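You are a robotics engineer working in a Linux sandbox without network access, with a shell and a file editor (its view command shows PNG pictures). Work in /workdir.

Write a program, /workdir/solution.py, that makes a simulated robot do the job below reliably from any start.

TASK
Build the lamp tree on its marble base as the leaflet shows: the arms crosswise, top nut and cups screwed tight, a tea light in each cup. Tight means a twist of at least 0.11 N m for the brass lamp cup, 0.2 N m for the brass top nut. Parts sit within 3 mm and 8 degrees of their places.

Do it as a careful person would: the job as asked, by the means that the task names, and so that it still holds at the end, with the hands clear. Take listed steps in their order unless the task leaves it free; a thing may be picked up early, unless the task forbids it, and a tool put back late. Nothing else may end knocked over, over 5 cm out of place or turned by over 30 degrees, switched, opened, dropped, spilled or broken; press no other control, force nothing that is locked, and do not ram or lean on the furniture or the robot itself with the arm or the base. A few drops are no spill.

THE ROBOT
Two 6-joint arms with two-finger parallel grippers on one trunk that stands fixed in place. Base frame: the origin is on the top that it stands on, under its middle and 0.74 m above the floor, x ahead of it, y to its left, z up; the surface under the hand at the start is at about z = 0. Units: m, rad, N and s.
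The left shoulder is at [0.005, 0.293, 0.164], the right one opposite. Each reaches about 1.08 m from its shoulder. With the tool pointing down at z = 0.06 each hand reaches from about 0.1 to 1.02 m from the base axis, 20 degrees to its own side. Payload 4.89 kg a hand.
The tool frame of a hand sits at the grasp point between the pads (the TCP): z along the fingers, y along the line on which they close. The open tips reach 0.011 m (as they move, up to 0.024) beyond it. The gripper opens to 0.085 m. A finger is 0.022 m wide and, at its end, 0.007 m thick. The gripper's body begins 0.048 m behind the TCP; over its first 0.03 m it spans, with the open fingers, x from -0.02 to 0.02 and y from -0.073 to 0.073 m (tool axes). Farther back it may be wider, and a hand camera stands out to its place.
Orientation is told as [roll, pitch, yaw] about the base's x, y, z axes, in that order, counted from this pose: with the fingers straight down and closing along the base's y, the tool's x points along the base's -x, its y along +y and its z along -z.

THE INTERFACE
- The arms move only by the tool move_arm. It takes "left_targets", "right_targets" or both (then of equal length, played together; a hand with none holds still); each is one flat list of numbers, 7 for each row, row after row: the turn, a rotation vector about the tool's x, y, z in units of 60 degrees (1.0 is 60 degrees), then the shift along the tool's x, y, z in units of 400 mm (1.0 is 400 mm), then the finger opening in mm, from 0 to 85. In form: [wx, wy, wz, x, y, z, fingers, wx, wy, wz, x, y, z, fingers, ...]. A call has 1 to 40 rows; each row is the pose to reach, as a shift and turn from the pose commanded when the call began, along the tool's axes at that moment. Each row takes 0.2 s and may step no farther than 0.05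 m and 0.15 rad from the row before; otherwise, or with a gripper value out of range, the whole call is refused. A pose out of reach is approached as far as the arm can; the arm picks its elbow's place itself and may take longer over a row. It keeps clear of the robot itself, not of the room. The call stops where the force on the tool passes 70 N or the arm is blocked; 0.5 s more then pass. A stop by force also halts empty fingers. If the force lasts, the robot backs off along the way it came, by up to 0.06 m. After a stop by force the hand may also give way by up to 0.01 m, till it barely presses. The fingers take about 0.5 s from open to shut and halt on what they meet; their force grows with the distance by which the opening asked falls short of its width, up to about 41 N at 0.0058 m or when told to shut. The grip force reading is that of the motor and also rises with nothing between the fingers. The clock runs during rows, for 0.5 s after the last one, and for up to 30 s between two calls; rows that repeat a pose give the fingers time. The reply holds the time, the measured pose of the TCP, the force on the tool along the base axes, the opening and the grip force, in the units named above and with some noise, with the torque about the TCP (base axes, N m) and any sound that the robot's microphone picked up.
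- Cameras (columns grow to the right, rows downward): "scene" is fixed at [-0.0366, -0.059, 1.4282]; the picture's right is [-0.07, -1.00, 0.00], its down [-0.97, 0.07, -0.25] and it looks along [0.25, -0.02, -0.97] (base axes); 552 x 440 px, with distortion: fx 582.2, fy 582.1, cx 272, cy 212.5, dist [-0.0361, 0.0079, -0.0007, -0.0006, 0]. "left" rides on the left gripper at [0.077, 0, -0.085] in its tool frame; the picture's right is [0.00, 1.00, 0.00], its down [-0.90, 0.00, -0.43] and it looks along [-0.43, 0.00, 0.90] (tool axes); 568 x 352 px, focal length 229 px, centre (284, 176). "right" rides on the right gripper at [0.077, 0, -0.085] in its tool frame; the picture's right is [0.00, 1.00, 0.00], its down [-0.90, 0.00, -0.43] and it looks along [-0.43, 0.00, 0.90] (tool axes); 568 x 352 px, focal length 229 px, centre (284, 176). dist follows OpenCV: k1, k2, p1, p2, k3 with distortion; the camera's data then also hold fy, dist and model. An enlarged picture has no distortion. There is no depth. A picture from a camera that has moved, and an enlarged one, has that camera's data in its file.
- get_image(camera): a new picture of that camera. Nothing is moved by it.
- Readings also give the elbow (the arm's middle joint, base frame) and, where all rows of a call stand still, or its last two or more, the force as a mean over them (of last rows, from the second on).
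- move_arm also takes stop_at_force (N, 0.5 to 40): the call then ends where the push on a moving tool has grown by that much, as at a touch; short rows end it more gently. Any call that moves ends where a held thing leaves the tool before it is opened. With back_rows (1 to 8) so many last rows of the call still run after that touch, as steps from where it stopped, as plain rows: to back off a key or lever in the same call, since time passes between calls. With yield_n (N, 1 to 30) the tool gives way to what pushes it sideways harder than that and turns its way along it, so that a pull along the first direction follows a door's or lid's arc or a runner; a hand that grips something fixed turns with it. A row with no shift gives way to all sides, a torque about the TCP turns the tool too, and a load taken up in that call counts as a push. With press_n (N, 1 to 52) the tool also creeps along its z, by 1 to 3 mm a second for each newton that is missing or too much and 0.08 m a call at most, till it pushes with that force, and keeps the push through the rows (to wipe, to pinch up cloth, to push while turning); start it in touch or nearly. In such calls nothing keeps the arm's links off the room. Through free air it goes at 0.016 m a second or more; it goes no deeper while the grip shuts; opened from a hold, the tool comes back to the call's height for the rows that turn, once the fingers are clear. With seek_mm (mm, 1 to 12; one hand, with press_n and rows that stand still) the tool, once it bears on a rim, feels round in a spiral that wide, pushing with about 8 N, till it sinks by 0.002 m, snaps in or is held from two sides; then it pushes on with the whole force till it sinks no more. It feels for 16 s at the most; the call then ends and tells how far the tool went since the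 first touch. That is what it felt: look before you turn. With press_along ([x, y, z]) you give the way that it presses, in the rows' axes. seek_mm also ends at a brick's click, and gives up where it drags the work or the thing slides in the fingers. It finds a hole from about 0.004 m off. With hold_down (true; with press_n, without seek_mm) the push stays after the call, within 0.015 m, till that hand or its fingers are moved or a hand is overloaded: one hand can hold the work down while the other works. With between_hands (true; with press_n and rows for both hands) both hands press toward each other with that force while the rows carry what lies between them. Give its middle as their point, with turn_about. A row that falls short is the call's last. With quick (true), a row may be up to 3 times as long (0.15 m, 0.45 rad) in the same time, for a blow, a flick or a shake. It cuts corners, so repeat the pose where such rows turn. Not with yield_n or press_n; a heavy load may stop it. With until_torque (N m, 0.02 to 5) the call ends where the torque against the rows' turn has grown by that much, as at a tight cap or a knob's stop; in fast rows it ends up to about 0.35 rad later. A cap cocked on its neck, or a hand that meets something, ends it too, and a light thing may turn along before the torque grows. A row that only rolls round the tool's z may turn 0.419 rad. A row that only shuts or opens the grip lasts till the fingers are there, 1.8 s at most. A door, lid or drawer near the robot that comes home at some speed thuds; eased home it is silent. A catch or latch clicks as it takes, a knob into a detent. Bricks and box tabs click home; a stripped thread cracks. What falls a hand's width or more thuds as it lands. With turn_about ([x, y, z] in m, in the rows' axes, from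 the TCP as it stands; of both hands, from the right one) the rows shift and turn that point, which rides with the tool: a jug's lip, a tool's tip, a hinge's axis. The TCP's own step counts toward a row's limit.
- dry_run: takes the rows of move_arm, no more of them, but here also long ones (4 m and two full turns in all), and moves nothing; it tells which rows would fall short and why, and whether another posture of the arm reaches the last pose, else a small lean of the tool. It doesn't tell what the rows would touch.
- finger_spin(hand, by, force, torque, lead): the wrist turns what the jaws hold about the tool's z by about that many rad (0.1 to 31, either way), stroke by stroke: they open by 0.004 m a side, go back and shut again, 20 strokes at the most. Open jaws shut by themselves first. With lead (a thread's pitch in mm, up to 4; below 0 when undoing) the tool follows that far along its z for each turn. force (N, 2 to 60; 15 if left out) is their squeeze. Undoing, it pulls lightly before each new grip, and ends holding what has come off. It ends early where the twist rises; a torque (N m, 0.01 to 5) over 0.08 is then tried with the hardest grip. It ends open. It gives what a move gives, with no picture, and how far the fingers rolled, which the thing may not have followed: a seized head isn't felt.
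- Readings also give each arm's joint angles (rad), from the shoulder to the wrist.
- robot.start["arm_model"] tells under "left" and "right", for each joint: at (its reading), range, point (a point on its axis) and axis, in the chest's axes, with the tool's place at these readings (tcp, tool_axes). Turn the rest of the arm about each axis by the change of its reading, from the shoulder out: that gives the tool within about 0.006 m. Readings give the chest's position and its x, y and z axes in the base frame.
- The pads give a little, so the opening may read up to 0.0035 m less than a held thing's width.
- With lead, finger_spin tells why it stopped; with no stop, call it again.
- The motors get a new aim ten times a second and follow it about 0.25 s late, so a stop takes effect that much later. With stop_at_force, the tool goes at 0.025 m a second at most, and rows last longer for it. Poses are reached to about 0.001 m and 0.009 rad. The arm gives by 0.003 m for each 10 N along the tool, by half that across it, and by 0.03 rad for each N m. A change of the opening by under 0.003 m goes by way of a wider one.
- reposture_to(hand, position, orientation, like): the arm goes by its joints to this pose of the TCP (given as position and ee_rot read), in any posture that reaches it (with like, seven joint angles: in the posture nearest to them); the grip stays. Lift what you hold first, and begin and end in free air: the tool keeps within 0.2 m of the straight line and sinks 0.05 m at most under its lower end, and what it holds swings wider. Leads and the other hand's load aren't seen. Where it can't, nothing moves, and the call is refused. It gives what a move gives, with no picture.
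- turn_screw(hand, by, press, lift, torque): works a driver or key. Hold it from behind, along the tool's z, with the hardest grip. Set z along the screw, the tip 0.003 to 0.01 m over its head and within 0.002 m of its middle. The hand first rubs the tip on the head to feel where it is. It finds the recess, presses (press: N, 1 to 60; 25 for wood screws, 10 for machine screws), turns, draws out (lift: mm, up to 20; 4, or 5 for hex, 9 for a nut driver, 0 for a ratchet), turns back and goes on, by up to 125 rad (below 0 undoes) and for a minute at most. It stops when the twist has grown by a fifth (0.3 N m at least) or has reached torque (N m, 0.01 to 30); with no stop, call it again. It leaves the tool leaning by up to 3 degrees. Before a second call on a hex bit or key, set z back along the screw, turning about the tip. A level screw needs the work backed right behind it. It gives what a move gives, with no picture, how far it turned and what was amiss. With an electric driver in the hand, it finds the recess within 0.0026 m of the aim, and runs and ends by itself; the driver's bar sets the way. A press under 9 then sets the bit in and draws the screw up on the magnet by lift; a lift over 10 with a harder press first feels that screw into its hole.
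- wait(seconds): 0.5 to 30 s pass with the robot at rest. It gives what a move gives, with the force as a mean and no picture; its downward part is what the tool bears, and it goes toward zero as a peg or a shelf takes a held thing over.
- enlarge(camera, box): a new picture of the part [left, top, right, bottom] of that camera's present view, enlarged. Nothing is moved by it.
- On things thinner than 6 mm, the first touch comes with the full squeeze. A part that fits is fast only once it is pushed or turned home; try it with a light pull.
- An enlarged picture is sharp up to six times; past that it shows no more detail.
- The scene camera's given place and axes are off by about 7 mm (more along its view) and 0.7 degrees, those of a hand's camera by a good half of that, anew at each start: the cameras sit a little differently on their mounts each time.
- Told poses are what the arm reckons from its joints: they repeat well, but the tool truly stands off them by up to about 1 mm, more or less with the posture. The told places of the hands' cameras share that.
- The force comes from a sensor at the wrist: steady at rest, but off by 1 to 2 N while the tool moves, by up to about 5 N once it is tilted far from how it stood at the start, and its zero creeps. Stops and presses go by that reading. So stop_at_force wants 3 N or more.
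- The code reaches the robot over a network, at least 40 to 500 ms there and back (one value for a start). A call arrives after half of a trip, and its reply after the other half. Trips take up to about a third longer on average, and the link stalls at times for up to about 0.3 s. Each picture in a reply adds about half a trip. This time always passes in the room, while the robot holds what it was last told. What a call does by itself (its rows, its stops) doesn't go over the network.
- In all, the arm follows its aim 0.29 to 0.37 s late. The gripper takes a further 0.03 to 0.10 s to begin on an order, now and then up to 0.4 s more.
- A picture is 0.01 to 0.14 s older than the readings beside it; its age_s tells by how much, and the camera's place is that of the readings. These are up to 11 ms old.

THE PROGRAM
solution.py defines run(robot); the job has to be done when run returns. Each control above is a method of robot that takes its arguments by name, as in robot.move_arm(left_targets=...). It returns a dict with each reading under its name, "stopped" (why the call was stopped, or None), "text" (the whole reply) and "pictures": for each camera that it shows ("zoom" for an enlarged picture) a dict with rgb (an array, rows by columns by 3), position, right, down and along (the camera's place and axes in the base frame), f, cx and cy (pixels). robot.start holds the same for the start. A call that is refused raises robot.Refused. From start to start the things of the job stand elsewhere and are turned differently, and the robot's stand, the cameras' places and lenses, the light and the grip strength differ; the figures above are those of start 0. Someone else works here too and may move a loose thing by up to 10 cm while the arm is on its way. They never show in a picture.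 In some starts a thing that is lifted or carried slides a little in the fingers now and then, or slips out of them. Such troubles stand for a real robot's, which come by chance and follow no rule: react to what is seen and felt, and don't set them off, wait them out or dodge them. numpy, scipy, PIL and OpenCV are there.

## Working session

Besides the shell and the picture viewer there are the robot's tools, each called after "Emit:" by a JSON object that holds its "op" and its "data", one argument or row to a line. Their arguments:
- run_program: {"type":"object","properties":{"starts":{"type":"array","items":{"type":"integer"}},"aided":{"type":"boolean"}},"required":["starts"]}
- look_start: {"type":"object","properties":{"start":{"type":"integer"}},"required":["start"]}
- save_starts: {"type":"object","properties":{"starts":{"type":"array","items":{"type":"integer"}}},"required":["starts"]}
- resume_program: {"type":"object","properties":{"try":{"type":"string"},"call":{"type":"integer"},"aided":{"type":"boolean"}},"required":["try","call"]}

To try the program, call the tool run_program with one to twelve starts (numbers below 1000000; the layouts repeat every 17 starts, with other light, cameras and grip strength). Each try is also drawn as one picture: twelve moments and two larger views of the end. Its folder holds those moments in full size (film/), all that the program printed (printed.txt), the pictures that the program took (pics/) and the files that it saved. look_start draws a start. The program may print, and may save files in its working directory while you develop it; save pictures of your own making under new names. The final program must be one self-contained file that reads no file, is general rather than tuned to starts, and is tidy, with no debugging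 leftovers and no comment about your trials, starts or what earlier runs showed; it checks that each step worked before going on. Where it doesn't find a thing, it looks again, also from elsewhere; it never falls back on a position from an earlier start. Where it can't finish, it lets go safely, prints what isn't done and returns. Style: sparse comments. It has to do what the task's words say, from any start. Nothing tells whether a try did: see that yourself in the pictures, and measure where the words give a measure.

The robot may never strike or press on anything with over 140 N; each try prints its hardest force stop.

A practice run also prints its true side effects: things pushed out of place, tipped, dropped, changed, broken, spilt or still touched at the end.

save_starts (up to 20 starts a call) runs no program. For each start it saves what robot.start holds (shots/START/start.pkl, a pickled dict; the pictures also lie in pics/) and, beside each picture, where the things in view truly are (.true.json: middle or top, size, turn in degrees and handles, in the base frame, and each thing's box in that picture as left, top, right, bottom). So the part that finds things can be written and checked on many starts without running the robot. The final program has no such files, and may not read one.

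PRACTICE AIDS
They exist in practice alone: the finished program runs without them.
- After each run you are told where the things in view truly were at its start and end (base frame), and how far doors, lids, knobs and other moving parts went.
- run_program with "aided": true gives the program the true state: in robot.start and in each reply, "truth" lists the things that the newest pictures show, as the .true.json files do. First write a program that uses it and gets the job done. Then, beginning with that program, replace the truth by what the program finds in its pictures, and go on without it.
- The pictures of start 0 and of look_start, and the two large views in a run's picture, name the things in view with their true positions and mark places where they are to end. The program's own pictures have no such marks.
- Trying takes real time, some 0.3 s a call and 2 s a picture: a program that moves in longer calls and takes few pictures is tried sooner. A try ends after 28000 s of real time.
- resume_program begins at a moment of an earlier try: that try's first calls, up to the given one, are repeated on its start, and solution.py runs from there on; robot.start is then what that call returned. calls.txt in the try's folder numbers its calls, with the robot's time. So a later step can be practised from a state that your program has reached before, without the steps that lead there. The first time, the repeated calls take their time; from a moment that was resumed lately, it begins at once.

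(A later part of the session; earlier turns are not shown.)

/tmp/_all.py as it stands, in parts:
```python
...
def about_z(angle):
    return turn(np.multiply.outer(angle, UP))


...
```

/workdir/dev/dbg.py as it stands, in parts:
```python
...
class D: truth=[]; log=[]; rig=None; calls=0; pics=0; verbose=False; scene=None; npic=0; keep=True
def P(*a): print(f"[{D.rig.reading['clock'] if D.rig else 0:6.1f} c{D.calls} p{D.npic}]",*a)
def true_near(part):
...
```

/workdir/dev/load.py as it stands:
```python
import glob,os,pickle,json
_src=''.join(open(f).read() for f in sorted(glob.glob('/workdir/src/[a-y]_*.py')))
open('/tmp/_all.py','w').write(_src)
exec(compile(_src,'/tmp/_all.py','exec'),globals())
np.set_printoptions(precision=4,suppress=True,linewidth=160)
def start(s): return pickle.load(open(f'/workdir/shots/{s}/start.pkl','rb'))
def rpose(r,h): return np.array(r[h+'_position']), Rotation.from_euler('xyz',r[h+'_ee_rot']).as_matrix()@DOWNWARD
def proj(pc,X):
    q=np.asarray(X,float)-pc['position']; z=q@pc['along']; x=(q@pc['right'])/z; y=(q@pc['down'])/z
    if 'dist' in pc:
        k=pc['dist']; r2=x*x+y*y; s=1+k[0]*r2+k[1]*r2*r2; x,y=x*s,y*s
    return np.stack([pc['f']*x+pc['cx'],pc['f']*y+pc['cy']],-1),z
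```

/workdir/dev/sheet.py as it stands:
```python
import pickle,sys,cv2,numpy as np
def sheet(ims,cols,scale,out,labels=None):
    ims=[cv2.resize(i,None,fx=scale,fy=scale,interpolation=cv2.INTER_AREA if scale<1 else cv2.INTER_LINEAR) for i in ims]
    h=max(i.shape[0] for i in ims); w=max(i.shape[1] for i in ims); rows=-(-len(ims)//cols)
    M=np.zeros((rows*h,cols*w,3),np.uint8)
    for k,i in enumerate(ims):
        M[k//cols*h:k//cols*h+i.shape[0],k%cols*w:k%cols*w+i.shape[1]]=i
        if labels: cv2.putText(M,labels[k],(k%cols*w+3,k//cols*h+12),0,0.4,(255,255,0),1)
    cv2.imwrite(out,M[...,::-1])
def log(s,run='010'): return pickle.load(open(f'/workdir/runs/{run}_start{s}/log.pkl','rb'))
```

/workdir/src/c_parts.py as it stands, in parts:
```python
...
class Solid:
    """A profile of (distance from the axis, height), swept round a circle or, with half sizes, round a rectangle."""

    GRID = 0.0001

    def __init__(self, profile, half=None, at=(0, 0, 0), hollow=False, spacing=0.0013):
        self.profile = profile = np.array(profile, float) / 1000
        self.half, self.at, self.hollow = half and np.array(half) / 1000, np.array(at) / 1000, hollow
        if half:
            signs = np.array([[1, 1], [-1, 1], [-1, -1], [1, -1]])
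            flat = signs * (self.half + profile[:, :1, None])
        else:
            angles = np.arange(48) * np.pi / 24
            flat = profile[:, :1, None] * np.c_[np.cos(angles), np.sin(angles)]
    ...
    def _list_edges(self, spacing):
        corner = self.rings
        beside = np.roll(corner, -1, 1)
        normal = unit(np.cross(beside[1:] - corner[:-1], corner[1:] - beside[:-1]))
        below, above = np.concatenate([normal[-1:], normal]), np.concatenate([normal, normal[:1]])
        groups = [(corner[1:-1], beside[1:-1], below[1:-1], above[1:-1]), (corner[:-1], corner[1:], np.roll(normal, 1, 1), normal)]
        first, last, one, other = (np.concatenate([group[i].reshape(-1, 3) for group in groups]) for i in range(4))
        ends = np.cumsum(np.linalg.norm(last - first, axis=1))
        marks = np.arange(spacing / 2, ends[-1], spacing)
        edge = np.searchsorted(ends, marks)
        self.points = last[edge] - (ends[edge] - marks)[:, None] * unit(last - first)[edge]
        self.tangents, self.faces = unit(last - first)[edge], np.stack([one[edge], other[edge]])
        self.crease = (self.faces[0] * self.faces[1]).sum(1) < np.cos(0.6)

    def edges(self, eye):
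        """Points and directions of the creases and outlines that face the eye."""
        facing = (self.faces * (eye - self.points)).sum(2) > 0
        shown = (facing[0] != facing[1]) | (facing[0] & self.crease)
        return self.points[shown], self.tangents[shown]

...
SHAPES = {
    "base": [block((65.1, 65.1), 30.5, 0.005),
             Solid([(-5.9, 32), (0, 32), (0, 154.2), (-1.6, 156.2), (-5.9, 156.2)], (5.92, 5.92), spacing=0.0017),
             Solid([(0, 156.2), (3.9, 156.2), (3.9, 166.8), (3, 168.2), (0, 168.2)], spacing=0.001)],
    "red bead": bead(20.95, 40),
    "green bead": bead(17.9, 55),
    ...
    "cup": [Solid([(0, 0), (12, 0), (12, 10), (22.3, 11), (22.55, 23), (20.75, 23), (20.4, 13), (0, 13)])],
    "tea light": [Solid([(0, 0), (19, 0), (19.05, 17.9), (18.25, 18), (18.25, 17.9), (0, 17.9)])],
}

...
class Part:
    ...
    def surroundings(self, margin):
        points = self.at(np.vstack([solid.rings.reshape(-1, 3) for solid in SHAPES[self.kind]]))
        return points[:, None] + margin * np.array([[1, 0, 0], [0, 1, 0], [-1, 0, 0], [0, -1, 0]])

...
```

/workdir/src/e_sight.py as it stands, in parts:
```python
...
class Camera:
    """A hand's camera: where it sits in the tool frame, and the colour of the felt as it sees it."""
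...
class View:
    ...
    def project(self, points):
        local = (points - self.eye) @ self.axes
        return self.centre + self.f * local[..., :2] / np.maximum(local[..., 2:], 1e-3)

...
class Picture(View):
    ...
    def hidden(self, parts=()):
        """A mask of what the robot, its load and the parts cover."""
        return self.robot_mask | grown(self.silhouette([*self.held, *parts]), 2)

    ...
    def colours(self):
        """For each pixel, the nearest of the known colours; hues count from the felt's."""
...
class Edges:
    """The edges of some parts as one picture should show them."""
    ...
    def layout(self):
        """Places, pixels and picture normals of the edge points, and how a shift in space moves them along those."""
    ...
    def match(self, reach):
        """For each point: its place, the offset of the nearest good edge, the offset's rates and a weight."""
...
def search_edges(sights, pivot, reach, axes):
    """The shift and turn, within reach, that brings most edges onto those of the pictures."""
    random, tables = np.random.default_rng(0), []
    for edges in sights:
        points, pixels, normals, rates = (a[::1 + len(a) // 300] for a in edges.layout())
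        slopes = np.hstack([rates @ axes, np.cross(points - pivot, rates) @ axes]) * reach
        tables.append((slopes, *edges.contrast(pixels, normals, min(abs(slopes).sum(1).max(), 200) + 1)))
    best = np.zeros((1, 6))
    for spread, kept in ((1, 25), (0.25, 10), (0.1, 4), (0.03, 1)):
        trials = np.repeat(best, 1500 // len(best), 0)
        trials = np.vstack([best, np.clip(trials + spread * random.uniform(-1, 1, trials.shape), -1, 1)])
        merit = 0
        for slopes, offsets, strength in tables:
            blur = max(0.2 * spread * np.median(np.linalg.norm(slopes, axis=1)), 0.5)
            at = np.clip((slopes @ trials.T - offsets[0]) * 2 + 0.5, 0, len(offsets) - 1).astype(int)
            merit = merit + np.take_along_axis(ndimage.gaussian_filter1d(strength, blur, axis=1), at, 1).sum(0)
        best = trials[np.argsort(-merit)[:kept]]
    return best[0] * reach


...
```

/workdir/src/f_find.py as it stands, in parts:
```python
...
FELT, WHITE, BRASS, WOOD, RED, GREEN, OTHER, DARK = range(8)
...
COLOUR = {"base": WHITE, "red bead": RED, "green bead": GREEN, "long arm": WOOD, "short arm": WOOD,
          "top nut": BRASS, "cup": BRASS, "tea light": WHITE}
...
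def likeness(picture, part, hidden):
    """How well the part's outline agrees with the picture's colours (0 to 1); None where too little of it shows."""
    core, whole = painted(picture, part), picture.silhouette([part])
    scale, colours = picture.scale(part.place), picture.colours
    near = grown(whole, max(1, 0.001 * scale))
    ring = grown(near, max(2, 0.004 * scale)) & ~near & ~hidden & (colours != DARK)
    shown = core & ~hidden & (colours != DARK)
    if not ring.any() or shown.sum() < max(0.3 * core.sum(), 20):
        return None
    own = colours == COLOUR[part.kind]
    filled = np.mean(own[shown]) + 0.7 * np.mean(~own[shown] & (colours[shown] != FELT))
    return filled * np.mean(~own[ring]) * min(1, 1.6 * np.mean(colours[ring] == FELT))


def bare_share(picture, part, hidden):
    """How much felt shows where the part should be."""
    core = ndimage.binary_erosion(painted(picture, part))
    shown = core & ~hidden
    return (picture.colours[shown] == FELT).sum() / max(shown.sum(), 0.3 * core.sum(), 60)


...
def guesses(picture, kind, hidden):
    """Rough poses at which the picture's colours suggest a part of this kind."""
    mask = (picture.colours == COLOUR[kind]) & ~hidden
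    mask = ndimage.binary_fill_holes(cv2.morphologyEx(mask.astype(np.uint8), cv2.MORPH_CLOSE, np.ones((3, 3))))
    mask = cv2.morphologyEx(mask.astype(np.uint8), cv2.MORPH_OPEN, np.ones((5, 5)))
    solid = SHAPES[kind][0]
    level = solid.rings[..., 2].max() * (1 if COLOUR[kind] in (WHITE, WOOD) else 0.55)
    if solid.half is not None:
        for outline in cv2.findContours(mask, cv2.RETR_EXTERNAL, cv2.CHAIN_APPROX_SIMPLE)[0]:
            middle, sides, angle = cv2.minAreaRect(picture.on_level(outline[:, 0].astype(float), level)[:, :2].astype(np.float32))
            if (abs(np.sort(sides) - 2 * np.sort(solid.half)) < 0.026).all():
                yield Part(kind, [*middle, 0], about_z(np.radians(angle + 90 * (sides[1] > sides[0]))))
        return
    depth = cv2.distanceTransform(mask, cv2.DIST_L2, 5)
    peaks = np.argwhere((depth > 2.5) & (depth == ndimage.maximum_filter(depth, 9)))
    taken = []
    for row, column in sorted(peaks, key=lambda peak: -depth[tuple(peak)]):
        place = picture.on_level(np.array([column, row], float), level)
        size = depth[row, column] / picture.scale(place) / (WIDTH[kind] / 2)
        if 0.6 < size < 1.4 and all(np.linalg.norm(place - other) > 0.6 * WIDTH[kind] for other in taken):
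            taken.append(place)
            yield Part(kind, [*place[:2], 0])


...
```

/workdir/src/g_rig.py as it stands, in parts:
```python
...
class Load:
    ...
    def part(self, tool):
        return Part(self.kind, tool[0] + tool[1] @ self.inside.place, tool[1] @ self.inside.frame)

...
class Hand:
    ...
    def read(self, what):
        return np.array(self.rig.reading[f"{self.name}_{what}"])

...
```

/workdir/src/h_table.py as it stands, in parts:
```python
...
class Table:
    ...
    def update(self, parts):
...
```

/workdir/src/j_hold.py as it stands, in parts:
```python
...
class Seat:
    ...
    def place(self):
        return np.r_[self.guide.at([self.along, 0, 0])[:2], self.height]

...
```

Emit:
{"op": "run_program", "data": {
  "starts": [0,4,12],
  "aided": true
}}

```text
start 0: the program ran to its end; ended at 106 s after 83 calls; force stops 0; side effects: none; picture: runs/013_start0/film.png
truly, at the start (base frame, m): marble lamp base middle [0.24, 0.041, 0.084], turned 9.0 degrees; red bead middle [0.455, -0.113, 0.02], turned -78.0 degrees; long lamp arm middle [0.466, 0.266, 0.012], turned -96.0 degrees; tea light middle [0.325, -0.443, 0.009], turned -79.0 degrees; tea light middle [0.291, -0.11, 0.009], turned -174.0 degrees; green bead middle [0.407, 0.076, 0.028], turned 136.0 degrees; short lamp arm middle [0.33, 0.224, 0.012], turned 8.0 degrees; tea light middle [0.531, -0.337, 0.009], turned 42.0 degrees; tea light middle [0.413, -0.194, 0.009], turned 24.0 degrees; brass lamp cup middle [0.408, -0.399, 0.012], turned 79.0 degrees; brass lamp cup middle [0.273, -0.2, 0.012], turned 55.0 degrees; brass lamp cup middle [0.297, -0.286, 0.012], turned 93.0 degrees; brass lamp cup middle [0.404, -0.026, 0.012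], turned 145.0 degrees; brass top nut middle [0.493, 0.067, 0.023], turned -28.0 degrees; lamp tree leaflet middle [0.635, 0.0, 0.133], turned -90.0 degrees
truly, at the end (base frame, m): marble lamp base middle [0.24, 0.041, 0.084], turned 9.0 degrees; red bead middle [0.455, -0.113, 0.02], turned -78.0 degrees; long lamp arm middle [0.466, 0.266, 0.012], turned -96.0 degrees; tea light middle [0.325, -0.443, 0.009], turned -79.0 degrees; tea light middle [0.291, -0.11, 0.009], turned -174.0 degrees; green bead middle [0.407, 0.076, 0.028], turned 136.0 degrees; short lamp arm middle [0.33, 0.224, 0.012], turned 8.0 degrees; tea light middle [0.531, -0.337, 0.009], turned 42.0 degrees; tea light middle [0.413, -0.194, 0.009], turned 24.0 degrees; brass lamp cup middle [0.408, -0.399, 0.012], turned 79.0 degrees; brass lamp cup middle [0.273, -0.2, 0.012], turned 55.0 degrees; brass lamp cup middle [0.297, -0.286, 0.012], turned 93.0 degrees; brass lamp cup middle [0.404, -0.026, 0.012], turned 145.0 degrees; brass top nut middle [0.493, 0.067, 0.023], turned -28.0 degrees; painted pine box middle [0.423, 0.5, 0.013], turned -88.0 degrees; red pot middle [0.323, 0.455, 0.009], turned -90.0 degrees
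truly, parts that move: painted swivel lid turns from 0 (shut) to 135 (open) degrees: 130 at the start, 130 to 130 on the way, 130 at the end
  -0.2] tilt 0/0.0 0.1s
[  63.4 c54 p26]     match tea light 0.31
[  63.4 c55 p27]   fit tea lightx1 pics[27] sup 0.35 at [ 0.4118 -0.1933  0.0013] moved [1.1 2.8 1.3] err [-1.2  0.7  1.3] tilt 0/0.0 0.1s
[  63.4 c55 p27]     match tea light 0.58
[  63.4 c56 p28]   fit tea lightx1 pics[28] sup 0.36 at [ 0.529  -0.337   0.0016] moved [-0.7  2.8  1.6] err [-2.   0.   1.6] tilt 0/0.0 0.1s
[  63.4 c56 p28]     match tea light 0.59
[  63.4 c56 p28] overlook right
[  63.4 c56 p28] travel right [ 0.33 -0.25  0.42  0.   -0.3 ]
[  75.1 c60 p29]   forget green bead [0.4068 0.076  0.    ] err [-0.2 -0.  -0.5] tilt 0/0.0
[  75.1 c61 p30]   fit green beadx1 pics[30] sup 0.78 at [ 0.4082  0.076  -0.0009] moved [-0.8  0.5 -0.9] err [ 1.2 -0.  -1.4] tilt 0/0.0 0.1s
[  75.1 c61 p30]     match green bead 0.78
[  75.1 c62 p31]   fit top nutx1 pics[31] sup 0.29 at [0.4893 0.0575 0.    ] moved [3.7 4.1 0. ] err [-3.7 -9.5  0. ] tilt 0/0.0 0.1s
[  75.1 c62 p31]     match top nut 0.29
[  75.1 c63 p32]   fit cupx1 pics[32] sup 0.80 at [ 0.4076 -0.3993  0.001 ] moved [-1.7  2.2  1. ] err [-0.4 -0.3  0.5] tilt 0/0.0 0.1s
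[  75.1 c63 p32]     match cup 0.85
[  75.1 c64 p33]   fit tea lightx1 pics[33] sup 0.42 at [ 0.3249 -0.4431  0.0013] moved [-0.9 -0.5  1.3] err [-0.1 -0.1  1.3] tilt 0/0.0 0.1s
[  75.1 c64 p33]     match tea light 0.64
[  75.1 c64 p33] search 
[  75.1 c64 p33] travel right [ 0.33 -0.18  0.38 -1.7  -0.3 ]
[  83.3 c69 p35]   fit top nutx1 pics[35] sup 0.32 at [0.4895 0.0609 0.0001] moved [4.6 4.6 0.1] err [-3.5 -6.1  0.1] tilt 0/0.0 0.1s
[  83.3 c69 p35]     match top nut 0.35
[  83.3 c69 p35] travel left [ 0.44  0.47  0.38 -1.7  -0.3 ]
[  94.8 c76 p37]   fit top nutx1 pics[37] sup 0.35 at [0.2589 0.4629 0.0002] moved [-1.9 -3.7  0.2] err [-234.1  395.9    0.2] tilt 0/0.0 0.1s
[  94.8 c76 p37]     match top nut 0.40
[  94.8 c77 p38]   fit top nutx1 pics[38] sup 0.19 at [0.491  0.0796 0.0002] moved [  1.2 -10.    0.2] err [-2.  12.6  0.2] tilt 0/0.0 0.1s
[  94.8 c77 p38]     match top nut 0.29
[  94.8 c77 p38] travel left [ 0.44  0.34  0.38  1.7  -0.3 ]
[ 105.5 c83 p40]   fit top nutx1 pics[40] sup 0.89 at [0.4925 0.068  0.0007] moved [ 0.7 -0.7  0.7] err [-0.5  1.   0.7] tilt 0/0.0 0.0s
[ 105.5 c83 p40]     match top nut 0.86
[ 105.5 c83 p40] missing [] (np.float64(-0.540000000000012), np.float64(0.914999999999957), np.float64(0.7462000000000001)) 22 [array([0.33, 0.48, 0.55, 0.  , 0.  ]), array([ 0.33, -0.32,  0.55,  0.  ,  0.  ])]
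[ 105.5 c83 p40] cpu 7.011944449

start 4: the program ran to its end; ended at 159 s after 116 calls; force stops 0; side effects: none; picture: runs/013_start4/film.png
truly, at the start (base frame, m): marble lamp base middle [0.183, -0.039, 0.084], turned 167.0 degrees; red bead middle [0.392, 0.095, 0.02], turned 93.0 degrees; long lamp arm middle [0.479, 0.16, 0.012], turned -87.0 degrees; tea light middle [0.316, -0.261, 0.009], turned -171.0 degrees; tea light middle [0.137, -0.247, 0.009], turned -142.0 degrees; green bead middle [0.244, 0.153, 0.028], turned -100.0 degrees; short lamp arm middle [0.363, 0.243, 0.012], turned -98.0 degrees; tea light middle [0.303, -0.096, 0.009], turned 42.0 degrees; tea light middle [0.415, -0.28, 0.009], turned 95.0 degrees; brass lamp cup middle [0.4, -0.06, 0.012], turned 95.0 degrees; brass lamp cup middle [0.598, -0.292, 0.012], turned 68.0 degrees; brass lamp cup middle [0.321, 0.025, 0.012], turned 86.0 degrees; brass lamp cup middle [0.348, -0.366, 0.012], turned 141.0 degrees; brass top nut middle [0.121, 0.16, 0.023], turned 27.0 degrees; lamp tree leaflet middle [0.635, 0.0, 0.133], turned -90.0 degrees
truly, at the end (base frame, m): marble lamp base middle [0.183, -0.039, 0.084], turned 167.0 degrees; red bead middle [0.392, 0.095, 0.02], turned 93.0 degrees; long lamp arm middle [0.479, 0.16, 0.012], turned -87.0 degrees; tea light middle [0.316, -0.261, 0.009], turned -171.0 degrees; tea light middle [0.137, -0.247, 0.009], turned -142.0 degrees; green bead middle [0.244, 0.153, 0.028], turned -100.0 degrees; short lamp arm middle [0.363, 0.243, 0.012], turned -98.0 degrees; tea light middle [0.303, -0.096, 0.009], turned 42.0 degrees; tea light middle [0.415, -0.28, 0.009], turned 95.0 degrees; brass lamp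 cup middle [0.4, -0.06, 0.012], turned 95.0 degrees; brass lamp cup middle [0.598, -0.292, 0.012], turned 68.0 degrees; brass lamp cup middle [0.321, 0.025, 0.012], turned 86.0 degrees; brass lamp cup middle [0.348, -0.366, 0.012], turned 141.0 degrees; brass top nut middle [0.121, 0.16, 0.023], turned 27.0 degrees; red pot middle [0.323, 0.455, 0.009], turned -90.0 degrees
truly, parts that move: painted swivel lid turns from 0 (shut) to 135 (open) degrees: 130 at the start, 130 to 130 on the way, 130 at the end
  0.   -0.3 ]
[ 116.0 c87 p43]   fit green beadx1 pics[43] sup 0.85 at [ 0.2461  0.1536 -0.0001] moved [ 3.5  4.2 -0.1] err [ 2.1  0.6 -0.6] tilt 0/0.0 0.1s
[ 116.0 c87 p43]     match green bead 0.84
[ 116.0 c88 p44]   fit top nutx1 pics[44] sup 0.37 at [ 0.2599  0.4622 -0.0001] moved [-1.3  0.4 -0.1] err [138.9 302.2  -0.1] tilt 0/0.0 0.0s
[ 116.0 c88 p44]     match top nut 0.28
[ 116.0 c88 p44] travel right [ 0.44 -0.31  0.38  1.7  -0.3 ]
[ 125.8 c93 p45] travel left [ 0.33  0.6   0.38 -1.7  -0.3 ]
[ 137.5 c100 p47]   fit top nutx1 pics[47] sup 0.35 at [0.2597 0.5984 0.0002] moved [ 0.5 -1.7  0.2] err [138.7 438.4   0.2] tilt 0/0.0 0.1s
[ 137.5 c100 p47]     match top nut 0.28
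[ 137.5 c101 p48]   fit top nutx1 pics[48] sup 0.32 at [ 0.259   0.5313 -0.    ] moved [ 1.2 -4.6 -0. ] err [138.  371.3  -0. ] tilt 0/0.0 0.1s
[ 137.5 c101 p48]     match top nut 0.40
[ 137.5 c102 p49]   fit top nutx1 pics[49] sup 0.24 at [0.2596 0.4653 0.0003] moved [ 1.3 -3.3  0.3] err [138.6 305.3   0.3] tilt 0/0.0 0.1s
[ 137.5 c102 p49]     match top nut 0.35
[ 137.5 c102 p49] travel left [ 0.44  0.21  0.38  1.7  -0.3 ]
[ 148.2 c107 p51]   fit top nutx1 pics[51] sup 0.29 at [0.1294 0.1581 0.0001] moved [-5.9 -0.9  0.1] err [ 8.4 -1.9  0.1] tilt 0/0.0 0.1s
[ 148.2 c107 p51]     match top nut 0.32
[ 148.2 c108 p52]   fit top nutx1 pics[52] sup 0.39 at [0.2575 0.5248 0.0004] moved [-4.3 11.   0.4] err [136.5 364.8   0.4] tilt 0/0.0 0.1s
[ 148.2 c108 p52]     match top nut 0.43
[ 148.2 c108 p52] travel left [ 0.33  0.21  0.38  0.   -0.3 ]
[ 156.1 c113 p54]   fit top nutx1 pics[54] sup 0.32 at [0.2537 0.5955 0.0002] moved [-1.6  9.9  0.2] err [132.7 435.5   0.2] tilt 0/0.0 0.1s
[ 156.1 c113 p54]     match top nut 0.41
[ 156.1 c114 p55]   fit top nutx1 pics[55] sup 0.26 at [0.2564 0.5282 0.0002] moved [1.4 8.4 0.2] err [135.4 368.2   0.2] tilt 0/0.0 0.1s
[ 156.1 c114 p55]     match top nut 0.38
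[ 156.1 c115 p56]   fit top nutx1 pics[56] sup 0.33 at [0.2561 0.4604 0.0001] moved [1.3 6.6 0.1] err [135.1 300.4   0.1] tilt 0/0.0 0.1s
[ 156.1 c115 p56]     match top nut 0.44
[ 156.1 c116 p57]   fit top nutx1 pics[57] sup 0.28 at [0.1218 0.1577 0.0001] moved [-7.2 -2.4  0.1] err [ 0.8 -2.3  0.1] tilt 0/0.0 0.1s
[ 156.1 c116 p57]     match top nut 0.48
[ 156.1 c116 p57] missing ['top nut'] (np.float64(-0.540000000000012), np.float64(1.048499999999954), np.float64(0.75)) 33 [array([0.33, 0.48, 0.55, 0.  , 0.  ]), array([ 0.33, -0.32,  0.55,  0.  ,  0.  ])]
[ 156.1 c116 p57] cpu 9.631377488

start 12: the program ran to its end; ended at 113 s after 81 calls; force stops 0; side effects: none; picture: runs/013_start12/film.png
truly, at the start (base frame, m): marble lamp base middle [0.295, -0.286, 0.084], turned -94.0 degrees; red bead middle [0.176, -0.338, 0.02], turned -116.0 degrees; long lamp arm middle [0.534, -0.032, 0.012], turned 4.0 degrees; tea light middle [0.313, -0.424, 0.009], turned -112.0 degrees; tea light middle [0.321, -0.682, 0.009], turned -107.0 degrees; green bead middle [0.463, -0.219, 0.028], turned -161.0 degrees; short lamp arm middle [0.334, -0.114, 0.012], turned 70.0 degrees; tea light middle [0.474, -0.361, 0.009], turned -90.0 degrees; tea light middle [0.338, -0.605, 0.009], turned -11.0 degrees; brass lamp cup middle [0.152, -0.636, 0.012], turned -99.0 degrees; brass lamp cup middle [0.175, -0.717, 0.012], turned -23.0 degrees; brass lamp cup middle [0.24, -0.496, 0.012], turned -48.0 degrees; brass lamp cup middle [0.362, -0.535, 0.012], turned -65.0 degrees; brass top nut middle [0.254, -0.095, 0.023], turned 28.0 degrees; lamp tree leaflet middle [0.635, -0.3, 0.133], turned -90.0 degrees; painted pine box middle [0.423, 0.2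, 0.013], turned -88.0 degrees
truly, at the end (base frame, m): marble lamp base middle [0.295, -0.286, 0.084], turned -94.0 degrees; red bead middle [0.176, -0.338, 0.02], turned -116.0 degrees; long lamp arm middle [0.534, -0.032, 0.012], turned 4.0 degrees; tea light middle [0.313, -0.424, 0.009], turned -112.0 degrees; tea light middle [0.321, -0.682, 0.009], turned -107.0 degrees; green bead middle [0.463, -0.219, 0.028], turned -161.0 degrees; short lamp arm middle [0.334, -0.114, 0.012], turned 70.0 degrees; tea light middle [0.474, -0.361, 0.009], turned -90.0 degrees; tea light middle [0.338, -0.605, 0.009], turned -11.0 degrees; brass lamp cup middle [0.152, -0.636, 0.012], turned -99.0 degrees; brass lamp cup middle [0.175, -0.717, 0.012], turned -23.0 degrees; brass lamp cup middle [0.24, -0.496, 0.012], turned -48.0 degrees; brass lamp cup middle [0.362, -0.535, 0.012], turned -65.0 degrees; brass top nut middle [0.254, -0.095, 0.023], turned 28.0 degrees; lamp tree leaflet middle [0.635, -0.3, 0.133], turned -90.0 degrees
truly, parts that move: painted swivel lid turns from 0 (shut) to 135 (open) degrees: 130 at the start, 130 to 130 on the way, 130 at the end
fit cupx1 pics[37] sup 0.84 at [ 0.3607 -0.5361  0.0004] moved [-1.6  6.   0.4] err [-1.3 -1.1 -0.1] tilt 0/0.0 0.1s
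[  92.1 c66 p37]     match cup 0.88
[  92.1 c67 p38]   fit cupx1 pics[38] sup 0.18 at [ 0.2521  0.1501 -0.0002] moved [ -5.1 -10.2  -0.2] err [ 12.1 646.1  -0.7] tilt 0/0.0 0.1s
[  92.1 c67 p38]     match cup 0.22
[  92.1 c68 p39]   fit cupx1 pics[39] sup 0.22 at [ 0.2521  0.2157 -0.0003] moved [ -5.  -11.9  -0.3] err [ 12.1 711.7  -0.8] tilt 0/0.0 0.1s
[  92.1 c68 p39]     match cup 0.23
[  92.1 c69 p40]   fit cupx1 pics[40] sup 0.19 at [ 0.2523  0.2813 -0.0003] moved [ -7.1 -11.8  -0.3] err [ 12.3 777.3  -0.8] tilt 0/0.0 0.1s
[  92.1 c69 p40]     match cup 0.21
[  92.1 c70 p41]   fit tea lightx1 pics[41] sup 0.35 at [ 0.3122 -0.4248  0.0014] moved [-0.6  0.6  1.4] err [-0.8 -0.8  1.4] tilt 0/0.0 0.1s
[  92.1 c70 p41]     match tea light 0.58
[  92.1 c71 p42]   fit tea lightx1 pics[42] sup 0.36 at [ 0.3233  0.2124 -0.0002] moved [-3.1 -2.4 -0.2] err [-150.7  573.4   -0.2] tilt 0/0.0 0.1s
[  92.1 c71 p42]     match tea light 0.36
[  92.1 c72 p43]   fit tea lightx1 pics[43] sup 0.30 at [ 0.3238  0.279  -0.0001] moved [-2.6 -3.8 -0.1] err [-150.2  640.    -0.1] tilt 0/0.0 0.1s
[  92.1 c72 p43]     match tea light 0.33
[  92.1 c73 p44]   fit tea lightx1 pics[44] sup 0.40 at [ 0.3189 -0.682   0.0016] moved [-0.3  0.6  1.6] err [-2.1  0.   1.6] tilt 0/0.0 0.1s
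[  92.1 c73 p44]     match tea light 0.62
[  92.1 c74 p45]   fit tea lightx1 pics[45] sup 0.36 at [ 0.336  -0.6047  0.0017] moved [-0.9  0.7  1.7] err [-2.   0.3  1.7] tilt 0/0.0 0.1s
[  92.1 c74 p45]     match tea light 0.59
[  92.1 c75 p46]   fit tea lightx1 pics[46] sup 0.36 at [ 0.3277  0.1468 -0.0001] moved [ 3.6 -2.  -0.1] err [-146.3  507.8   -0.1] tilt 0/0.0 0.1s
[  92.1 c75 p46]     match tea light 0.38
[  92.1 c75 p46] search 
[  92.1 c75 p46] travel right [ 0.33 -0.22  0.38 -1.7  -0.3 ]
[ 111.4 c80 p48]   fit long armx1 pics[48] sup 0.88 at [ 0.5355 -0.0333 -0.0017] moved [ 1.3  2.7 -1.7] err [ 1.5 -1.3 -2.2] tilt 0/0.0 dyaw -0.4 0.1s
[ 111.4 c80 p48]     match long arm 0.92
[ 111.4 c81 p49]   fit top nutx1 pics[49] sup 0.89 at [ 0.2542 -0.0953  0.0001] moved [-3.9  3.5  0.1] err [ 0.2 -0.3  0.1] tilt 0/0.0 0.1s
[ 111.4 c81 p49]     match top nut 0.89
[ 111.4 c81 p49] missing [] (np.float64(-0.8400000000000056), np.float64(0.914999999999957), np.float64(0.745)) 55 [array([0.33, 0.48, 0.55, 0.  , 0.  ]), array([ 0.33, -0.48,  0.55,  0.  ,  0.  ])]
[ 111.4 c81 p49] cpu 7.426831244
```

```bash
cd /workdir; python3 - <<'EOF'
def sub(f,a,b,n=1):
    s=open(f).read(); assert a in s,(f,a); open(f,'w').write(s.replace(a,b,n))
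sub('dev/dbg.py','''def P(*a): print(f"[{D.rig.reading['clock'] if D.rig else 0:6.1f} c{D.calls} p{D.npic}]",*a)''','''_TR=open('trace.txt','w')
def P(*a): print(f"[{D.rig.reading['clock'] if D.rig else 0:6.1f} c{D.calls} p{D.npic}]",*a,file=_TR,flush=True)''')
EOF
cat > dev/vis.py <<'EOF'
exec(open('/workdir/dev/load.py').read()); exec(open('/workdir/dev/sheet.py').read())
import time,copy
NAMES={'marble lamp base':'base','long lamp arm':'long arm','short lamp arm':'short arm','brass top nut':'top nut','brass lamp cup':'cup'}
def tparts(T):
    out=[]
    for t in T:
        k=NAMES.get(t['name'],t['name'])
        if k in SHAPES:
            p=Part(k,[*t['centre'][:2],t['foot_top_z'][0]],about_z(np.radians(t['yaw']))); p.tilt=t['tilt']; out.append(p)
    return out
def mk(L): return [Part(*p) for p in L]
class Run:
    def __init__(s,name):
        s.name=name; d=pickle.load(open(glob.glob(f'/workdir/runs/{name}/log.pkl')[0],'rb')); s.E={e['n']:e for e in d['log']}; s.table=d['table']
    def pic(s,n):
        e=s.E[n]; cam=Camera.__new__(Camera); cam.__dict__.update(e['cam']); data=dict(e['data']); data['rgb']=cv2.imdecode(data['rgb'],1)
        p=Picture(data,cam,e['place'],e['balls'],mk(e['held'])); p.raw=data['rgb']; p.n=n; p.e=e; p.zoom=data['f']>240; p.truth=tparts(e['truth']); return p
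    def fits(s,kind=None):
        return [f for e in s.E.values() for f in e['fits'] if kind in (None,f['before'][0][0])]
def overlay(p,parts,covers=(),k=2,crop=None):
    im=cv2.resize(np.ascontiguousarray(getattr(p,'raw',p.rgb.astype(np.uint8))),None,fx=k,fy=k,interpolation=cv2.INTER_CUBIC)
    E=Edges(p,parts,covers)
    if len(E.points):
        uv=(E.layout()[1]+0.5)*k-0.5
        for u in uv: cv2.circle(im,tuple(np.round(u*16).astype(int)),10,(0,255,255),-1,cv2.LINE_AA,4)
        if crop:
            lo=np.maximum(uv.min(0)-crop,0).astype(int); hi=(uv.max(0)+crop).astype(int); im=im[lo[1]:hi[1],lo[0]:hi[0]]
    return im
PAL=np.array([[60,110,70],[255,255,255],[220,180,0],[200,140,90],[255,0,0],[0,255,0],[0,120,255],[0,0,0]],np.uint8)
def cropat(p,part,im,m=0.012):
    uv=p.project(part.surroundings(m).reshape(-1,3)); k=im.shape[0]/p.rgb.shape[0]
    lo=np.maximum(uv.min(0)*k,0).astype(int); hi=(uv.max(0)*k).astype(int); return im[lo[1]:hi[1],lo[0]:hi[0]]
def near(p,part): return min([t for t in p.truth if t.kind==part.kind],key=lambda t:np.linalg.norm(t.place-part.place),default=None)
EOF
cat > /tmp/a.py <<'EOF'
exec(open('/workdir/dev/vis.py').read())
ims=[];lab=[]
for r,ns in (('013_start0',(31,35,38,40,27,33)),('013_start4',(51,57))):
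    R=Run(r)
    for n in ns:
        p=R.pic(n); f=p.e['fits'][0]; a=mk(f['after'])[0]; t=near(p,a); b=mk(f['before'])[0]
        print(n,(b.place-t.place)*1000, p.eye-t.place)
        for im in (p.raw,overlay(p,[t],k=1),PAL[p.colours]):
            ims.append(cv2.resize(cropat(p,t,im),(160,160),interpolation=cv2.INTER_CUBIC)); lab.append(str(n))
sheet(ims,6,1,'/tmp/o.png',lab)
EOF
python3 /tmp/a.py
```

```text
31 [ -7.3163 -13.6394   0.    ] [-0.2107 -0.3136  0.5268]
35 [ -8.0841 -10.7684   0.    ] [-0.1534 -0.1995  0.4864]
38 [-3.2294 22.6295  0.    ] [-0.046   0.4509  0.4838]
40 [-1.1756  1.6844  0.    ] [-0.048   0.2242  0.484 ]
27 [-2.3694 -2.1544  0.    ] [-0.1326  0.4459  0.5226]
33 [0.7579 0.3999 0.    ] [-0.0427  0.1964  0.5268]
51 [14.3481 -1.009   0.    ] [0.3254 0.005  0.4823]
57 [7.9993 0.0654 0.    ] [0.164  0.0498 0.482 ]
```

View /tmp/o.png

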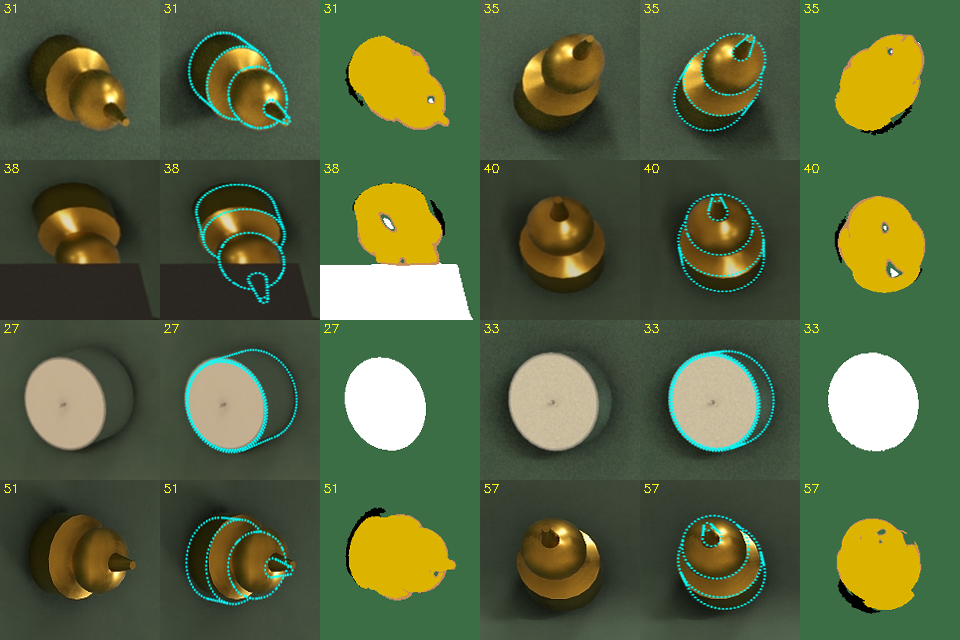

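```bash
cd /workdir; cat > /tmp/a.py <<'EOF'
exec(open('/workdir/dev/vis.py').read())
ims=[];lab=[]
for s in (1,2):
    L=log(s,'011')
    for e in [e for e in L['log'] if e['tag']=='tea light' and e['zoom']][:3]:
        im=e['pic']['rgb']; ims.append(cv2.resize(im[:,108:460],(240,240),interpolation=cv2.INTER_AREA)); lab.append(str(s))
R=Run('013_start12')
for n in (42,38):
    p=R.pic(n); ims.append(cv2.resize(p.raw[:,108:460],(240,240),interpolation=cv2.INTER_AREA)); lab.append(str(n))
sheet(ims,4,1,'/tmp/o.png',lab)
EOF
python3 /tmp/a.py
```

```text
(no output)
```

View /tmp/o.png

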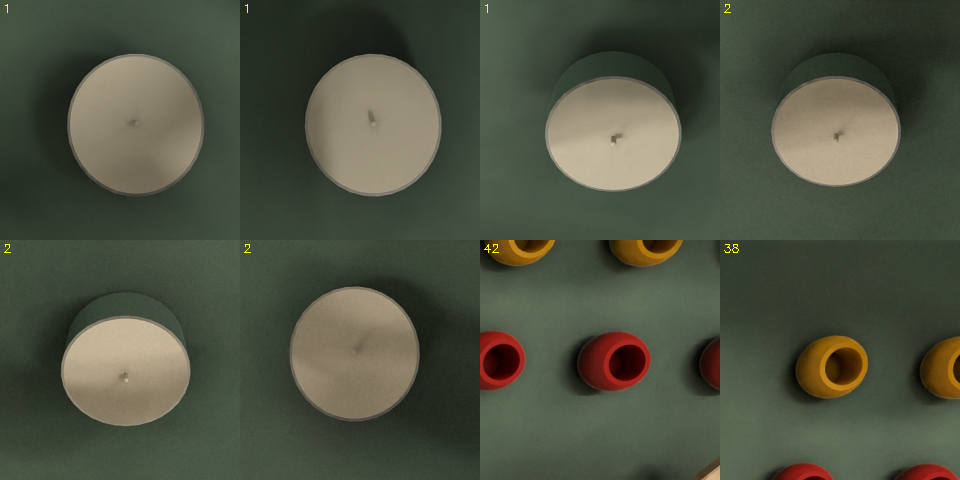

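```bash
cd /workdir; cat > dev/ed.py <<'EOF'
def sub(f,a,b,n=1):
    f='/workdir/'+f; s=open(f).read(); assert a in s,(f,a); open(f,'w').write(s.replace(a,b,n))
EOF
python3 - <<'EOF'
exec(open('dev/ed.py').read())
sub('src/c_parts.py','''    "tea light": [Solid([(0, 0), (19, 0), (19.05, 17.9), (18.25, 18), (18.25, 17.9), (0, 17.9)])],
''','''    "tea light": [Solid([(0, 0), (19, 0), (19.05, 17.9), (0, 17.9)], spacing=None)] + [
        Solid([(rim, 17.85), (rim, 17.9), (0, 17.9)], hollow=True) for rim in (18.25, 19.05)],
''')
sub('src/c_parts.py','''    """A profile of (distance from the axis, height), swept round a circle or, with half sizes, round a rectangle."""
''','''    """A profile of (distance from the axis, height), swept round a circle or, with half sizes, round a rectangle.

    A hollow one hides nothing; one without spacing shows no edges.
    """
''')
sub('src/c_parts.py','marks = np.arange(spacing / 2, ends[-1], spacing)','marks = np.arange(spacing / 2, ends[-1], spacing) if spacing else np.zeros(0)')
sub('src/e_sight.py','''            blur = max(0.2 * spread * np.median(np.linalg.norm(slopes, axis=1)), 0.5)
''','''            extents = spread * np.sqrt((slopes ** 2).mean(0))
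            blur = next(b for b in np.geomspace(0.5, 500, 40) if np.prod(np.maximum(extents / b, 1)) < 300 / len(best) ** 0.5)
''')
sub('src/f_find.py','''    filled = np.mean(own[shown]) + 0.7 * np.mean(~own[shown] & (colours[shown] != FELT))
''','''    filled = np.mean(own[shown])
    filled += 0.7 * min(filled, np.mean(~own[shown] & (colours[shown] != FELT)))
''')
sub('src/f_find.py','''    level = solid.rings[..., 2].max() * (1 if COLOUR[kind] in (WHITE, WOOD) else 0.55)
''','''    level = max(map(tuple, solid.profile))[1]
''')
EOF
cat > dev/t11.py <<'EOF'
exec(open('/workdir/dev/vis.py').read())
from collections import defaultdict
S=defaultdict(list); B=defaultdict(list)
for r in sys.argv[1:]:
    R=Run(r); wide=None
    for n,e in R.E.items():
        p=R.pic(n)
        if not p.zoom:
            wide=p
            if n>8:
              for t in p.truth:
                if t.tilt==0 and t.place[2]==0: B[t.kind].append(bare_share(p,t,p.hidden([q for q in p.truth if q.kind=='base' and t is not q])))
            continue
        for f in e['fits'][:1]:
            b=mk(f['before'])[0]
            if b.kind=='base' or f['doubt'][0]<0.012 and f['doubt'][0]!=0.01: continue
            hid=wide.hidden(mk(f['covers']))
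            G=[g for g in guesses(wide,b.kind,hid) if np.linalg.norm(g.place-b.place)<0.025]
            if not G: continue
            g=G[0]; t=near(p,g); e0=np.linalg.norm(t.place-g.place) if t else 9; l0=likeness(wide,g,hid) or 0
            m=match(p,g,[0.01,0.01,0.002,0,0,0.06],mk(f['covers']))
            e1=np.linalg.norm((t.place-g.place)[:2]) if t else 9
            S[b.kind,e0<0.03].append(f'{l0:.2f}>{m:.2f}'+(f'({e0*1000:.0f}>{e1*1000:.0f})' if e0<0.03 else ''))
for k in sorted(S): print(k,' '.join(S[k]))
for k in B: print(k,np.round(np.sort(B[k])[::-1][:8],2))
EOF
python3 dev/t11.py 013_start0 013_start4 013_start12
```

```text
('cup', np.False_) 0.45>0.22 0.44>0.19 0.45>0.17 0.44>0.20 0.43>0.20 0.56>0.21 0.55>0.21 0.49>0.25 0.47>0.26 0.45>0.24
('cup', np.True_) 0.84>0.89(3>1) 0.77>0.88(6>1) 0.88>0.87(1>0) 0.87>0.85(1>0) 0.85>0.89(2>3) 0.87>0.88(0>2) 0.88>0.87(1>1) 0.87>0.88(3>2) 0.90>0.91(2>2) 0.77>0.90(5>2) 0.88>0.88(1>1) 0.88>0.88(2>2)
('green bead', np.True_) 0.62>0.73(2>0) 0.52>0.77(2>1) 0.72>0.84(1>1) 0.67>0.84(4>2) 0.64>0.69(5>3) 0.64>0.77(3>2)
('long arm', np.True_) 0.99>0.82(2>1) 0.99>0.79(6>3) 0.99>0.91(4>2)
('red bead', np.False_) 0.55>0.26 0.56>0.27 0.49>0.24 0.47>0.21
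('red bead', np.True_) 0.81>0.86(4>1) 0.89>0.87(2>2) 0.90>0.83(1>0)
('short arm', np.True_) 0.99>0.87(2>1) 0.97>0.90(0>1) 0.99>0.77(4>2)
('tea light', np.False_) 0.36>0.03 0.41>0.04 0.36>0.03 0.35>0.04 0.52>0.06 0.34>0.05 0.36>0.04 0.31>0.10 0.54>0.14 0.38>0.03 0.35>0.03 0.37>0.03 0.62>0.13 0.47>0.09 0.30>0.03 0.25>0.03 0.29>0.04
('tea light', np.True_) 1.00>0.70(1>1) 0.93>0.70(3>2) 0.96>0.70(3>3) 0.97>0.70(1>1) 0.82>0.75(2>4) 0.87>0.75(2>3) 0.87>0.76(4>4) 0.89>0.72(4>4) 0.94>0.75(4>2) 0.96>0.70(1>1) 0.95>0.71(2>2) 0.95>0.70(1>2)
('top nut', np.False_) 0.80>0.42 0.82>0.39 0.83>0.39 0.93>0.41 0.78>0.43 0.81>0.40 0.79>0.32 0.79>0.30 0.94>0.29 0.89>0.37 0.94>0.36 0.58>0.42 0.74>0.39 0.78>0.41 0.80>0.43 0.96>0.28 0.96>0.28 0.92>0.29 0.80>0.39 0.72>0.38 0.67>0.40
('top nut', np.True_) 0.66>0.82(7>1) 0.62>0.51(8>1) 0.57>0.27(12>3) 0.73>0.87(4>1) 0.65>0.43(7>2) 0.68>0.48(11>5) 0.66>0.43(7>3) 0.74>0.86(4>1) 0.70>0.88(6>2) 0.75>0.90(3>0)
base [0.02 0.02 0.01 0.01 0.   0.   0.   0.  ]
red bead [0. 0. 0. 0. 0. 0. 0. 0.]
long arm [0.03 0.01 0.01 0.01 0.   0.   0.   0.  ]
tea light [0.13 0.12 0.11 0.11 0.11 0.1  0.07 0.06]
green bead [0.36 0.33 0.25 0.25 0.23 0.21 0.21 0.19]
short arm [0.04 0.03 0.01 0.01 0.   0.   0.   0.  ]
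cup [0.28 0.16 0.14 0.1  0.09 0.08 0.07 0.05]
top nut [0.15 0.12 0.1  0.09 0.07 0.04 0.04 0.03]
```

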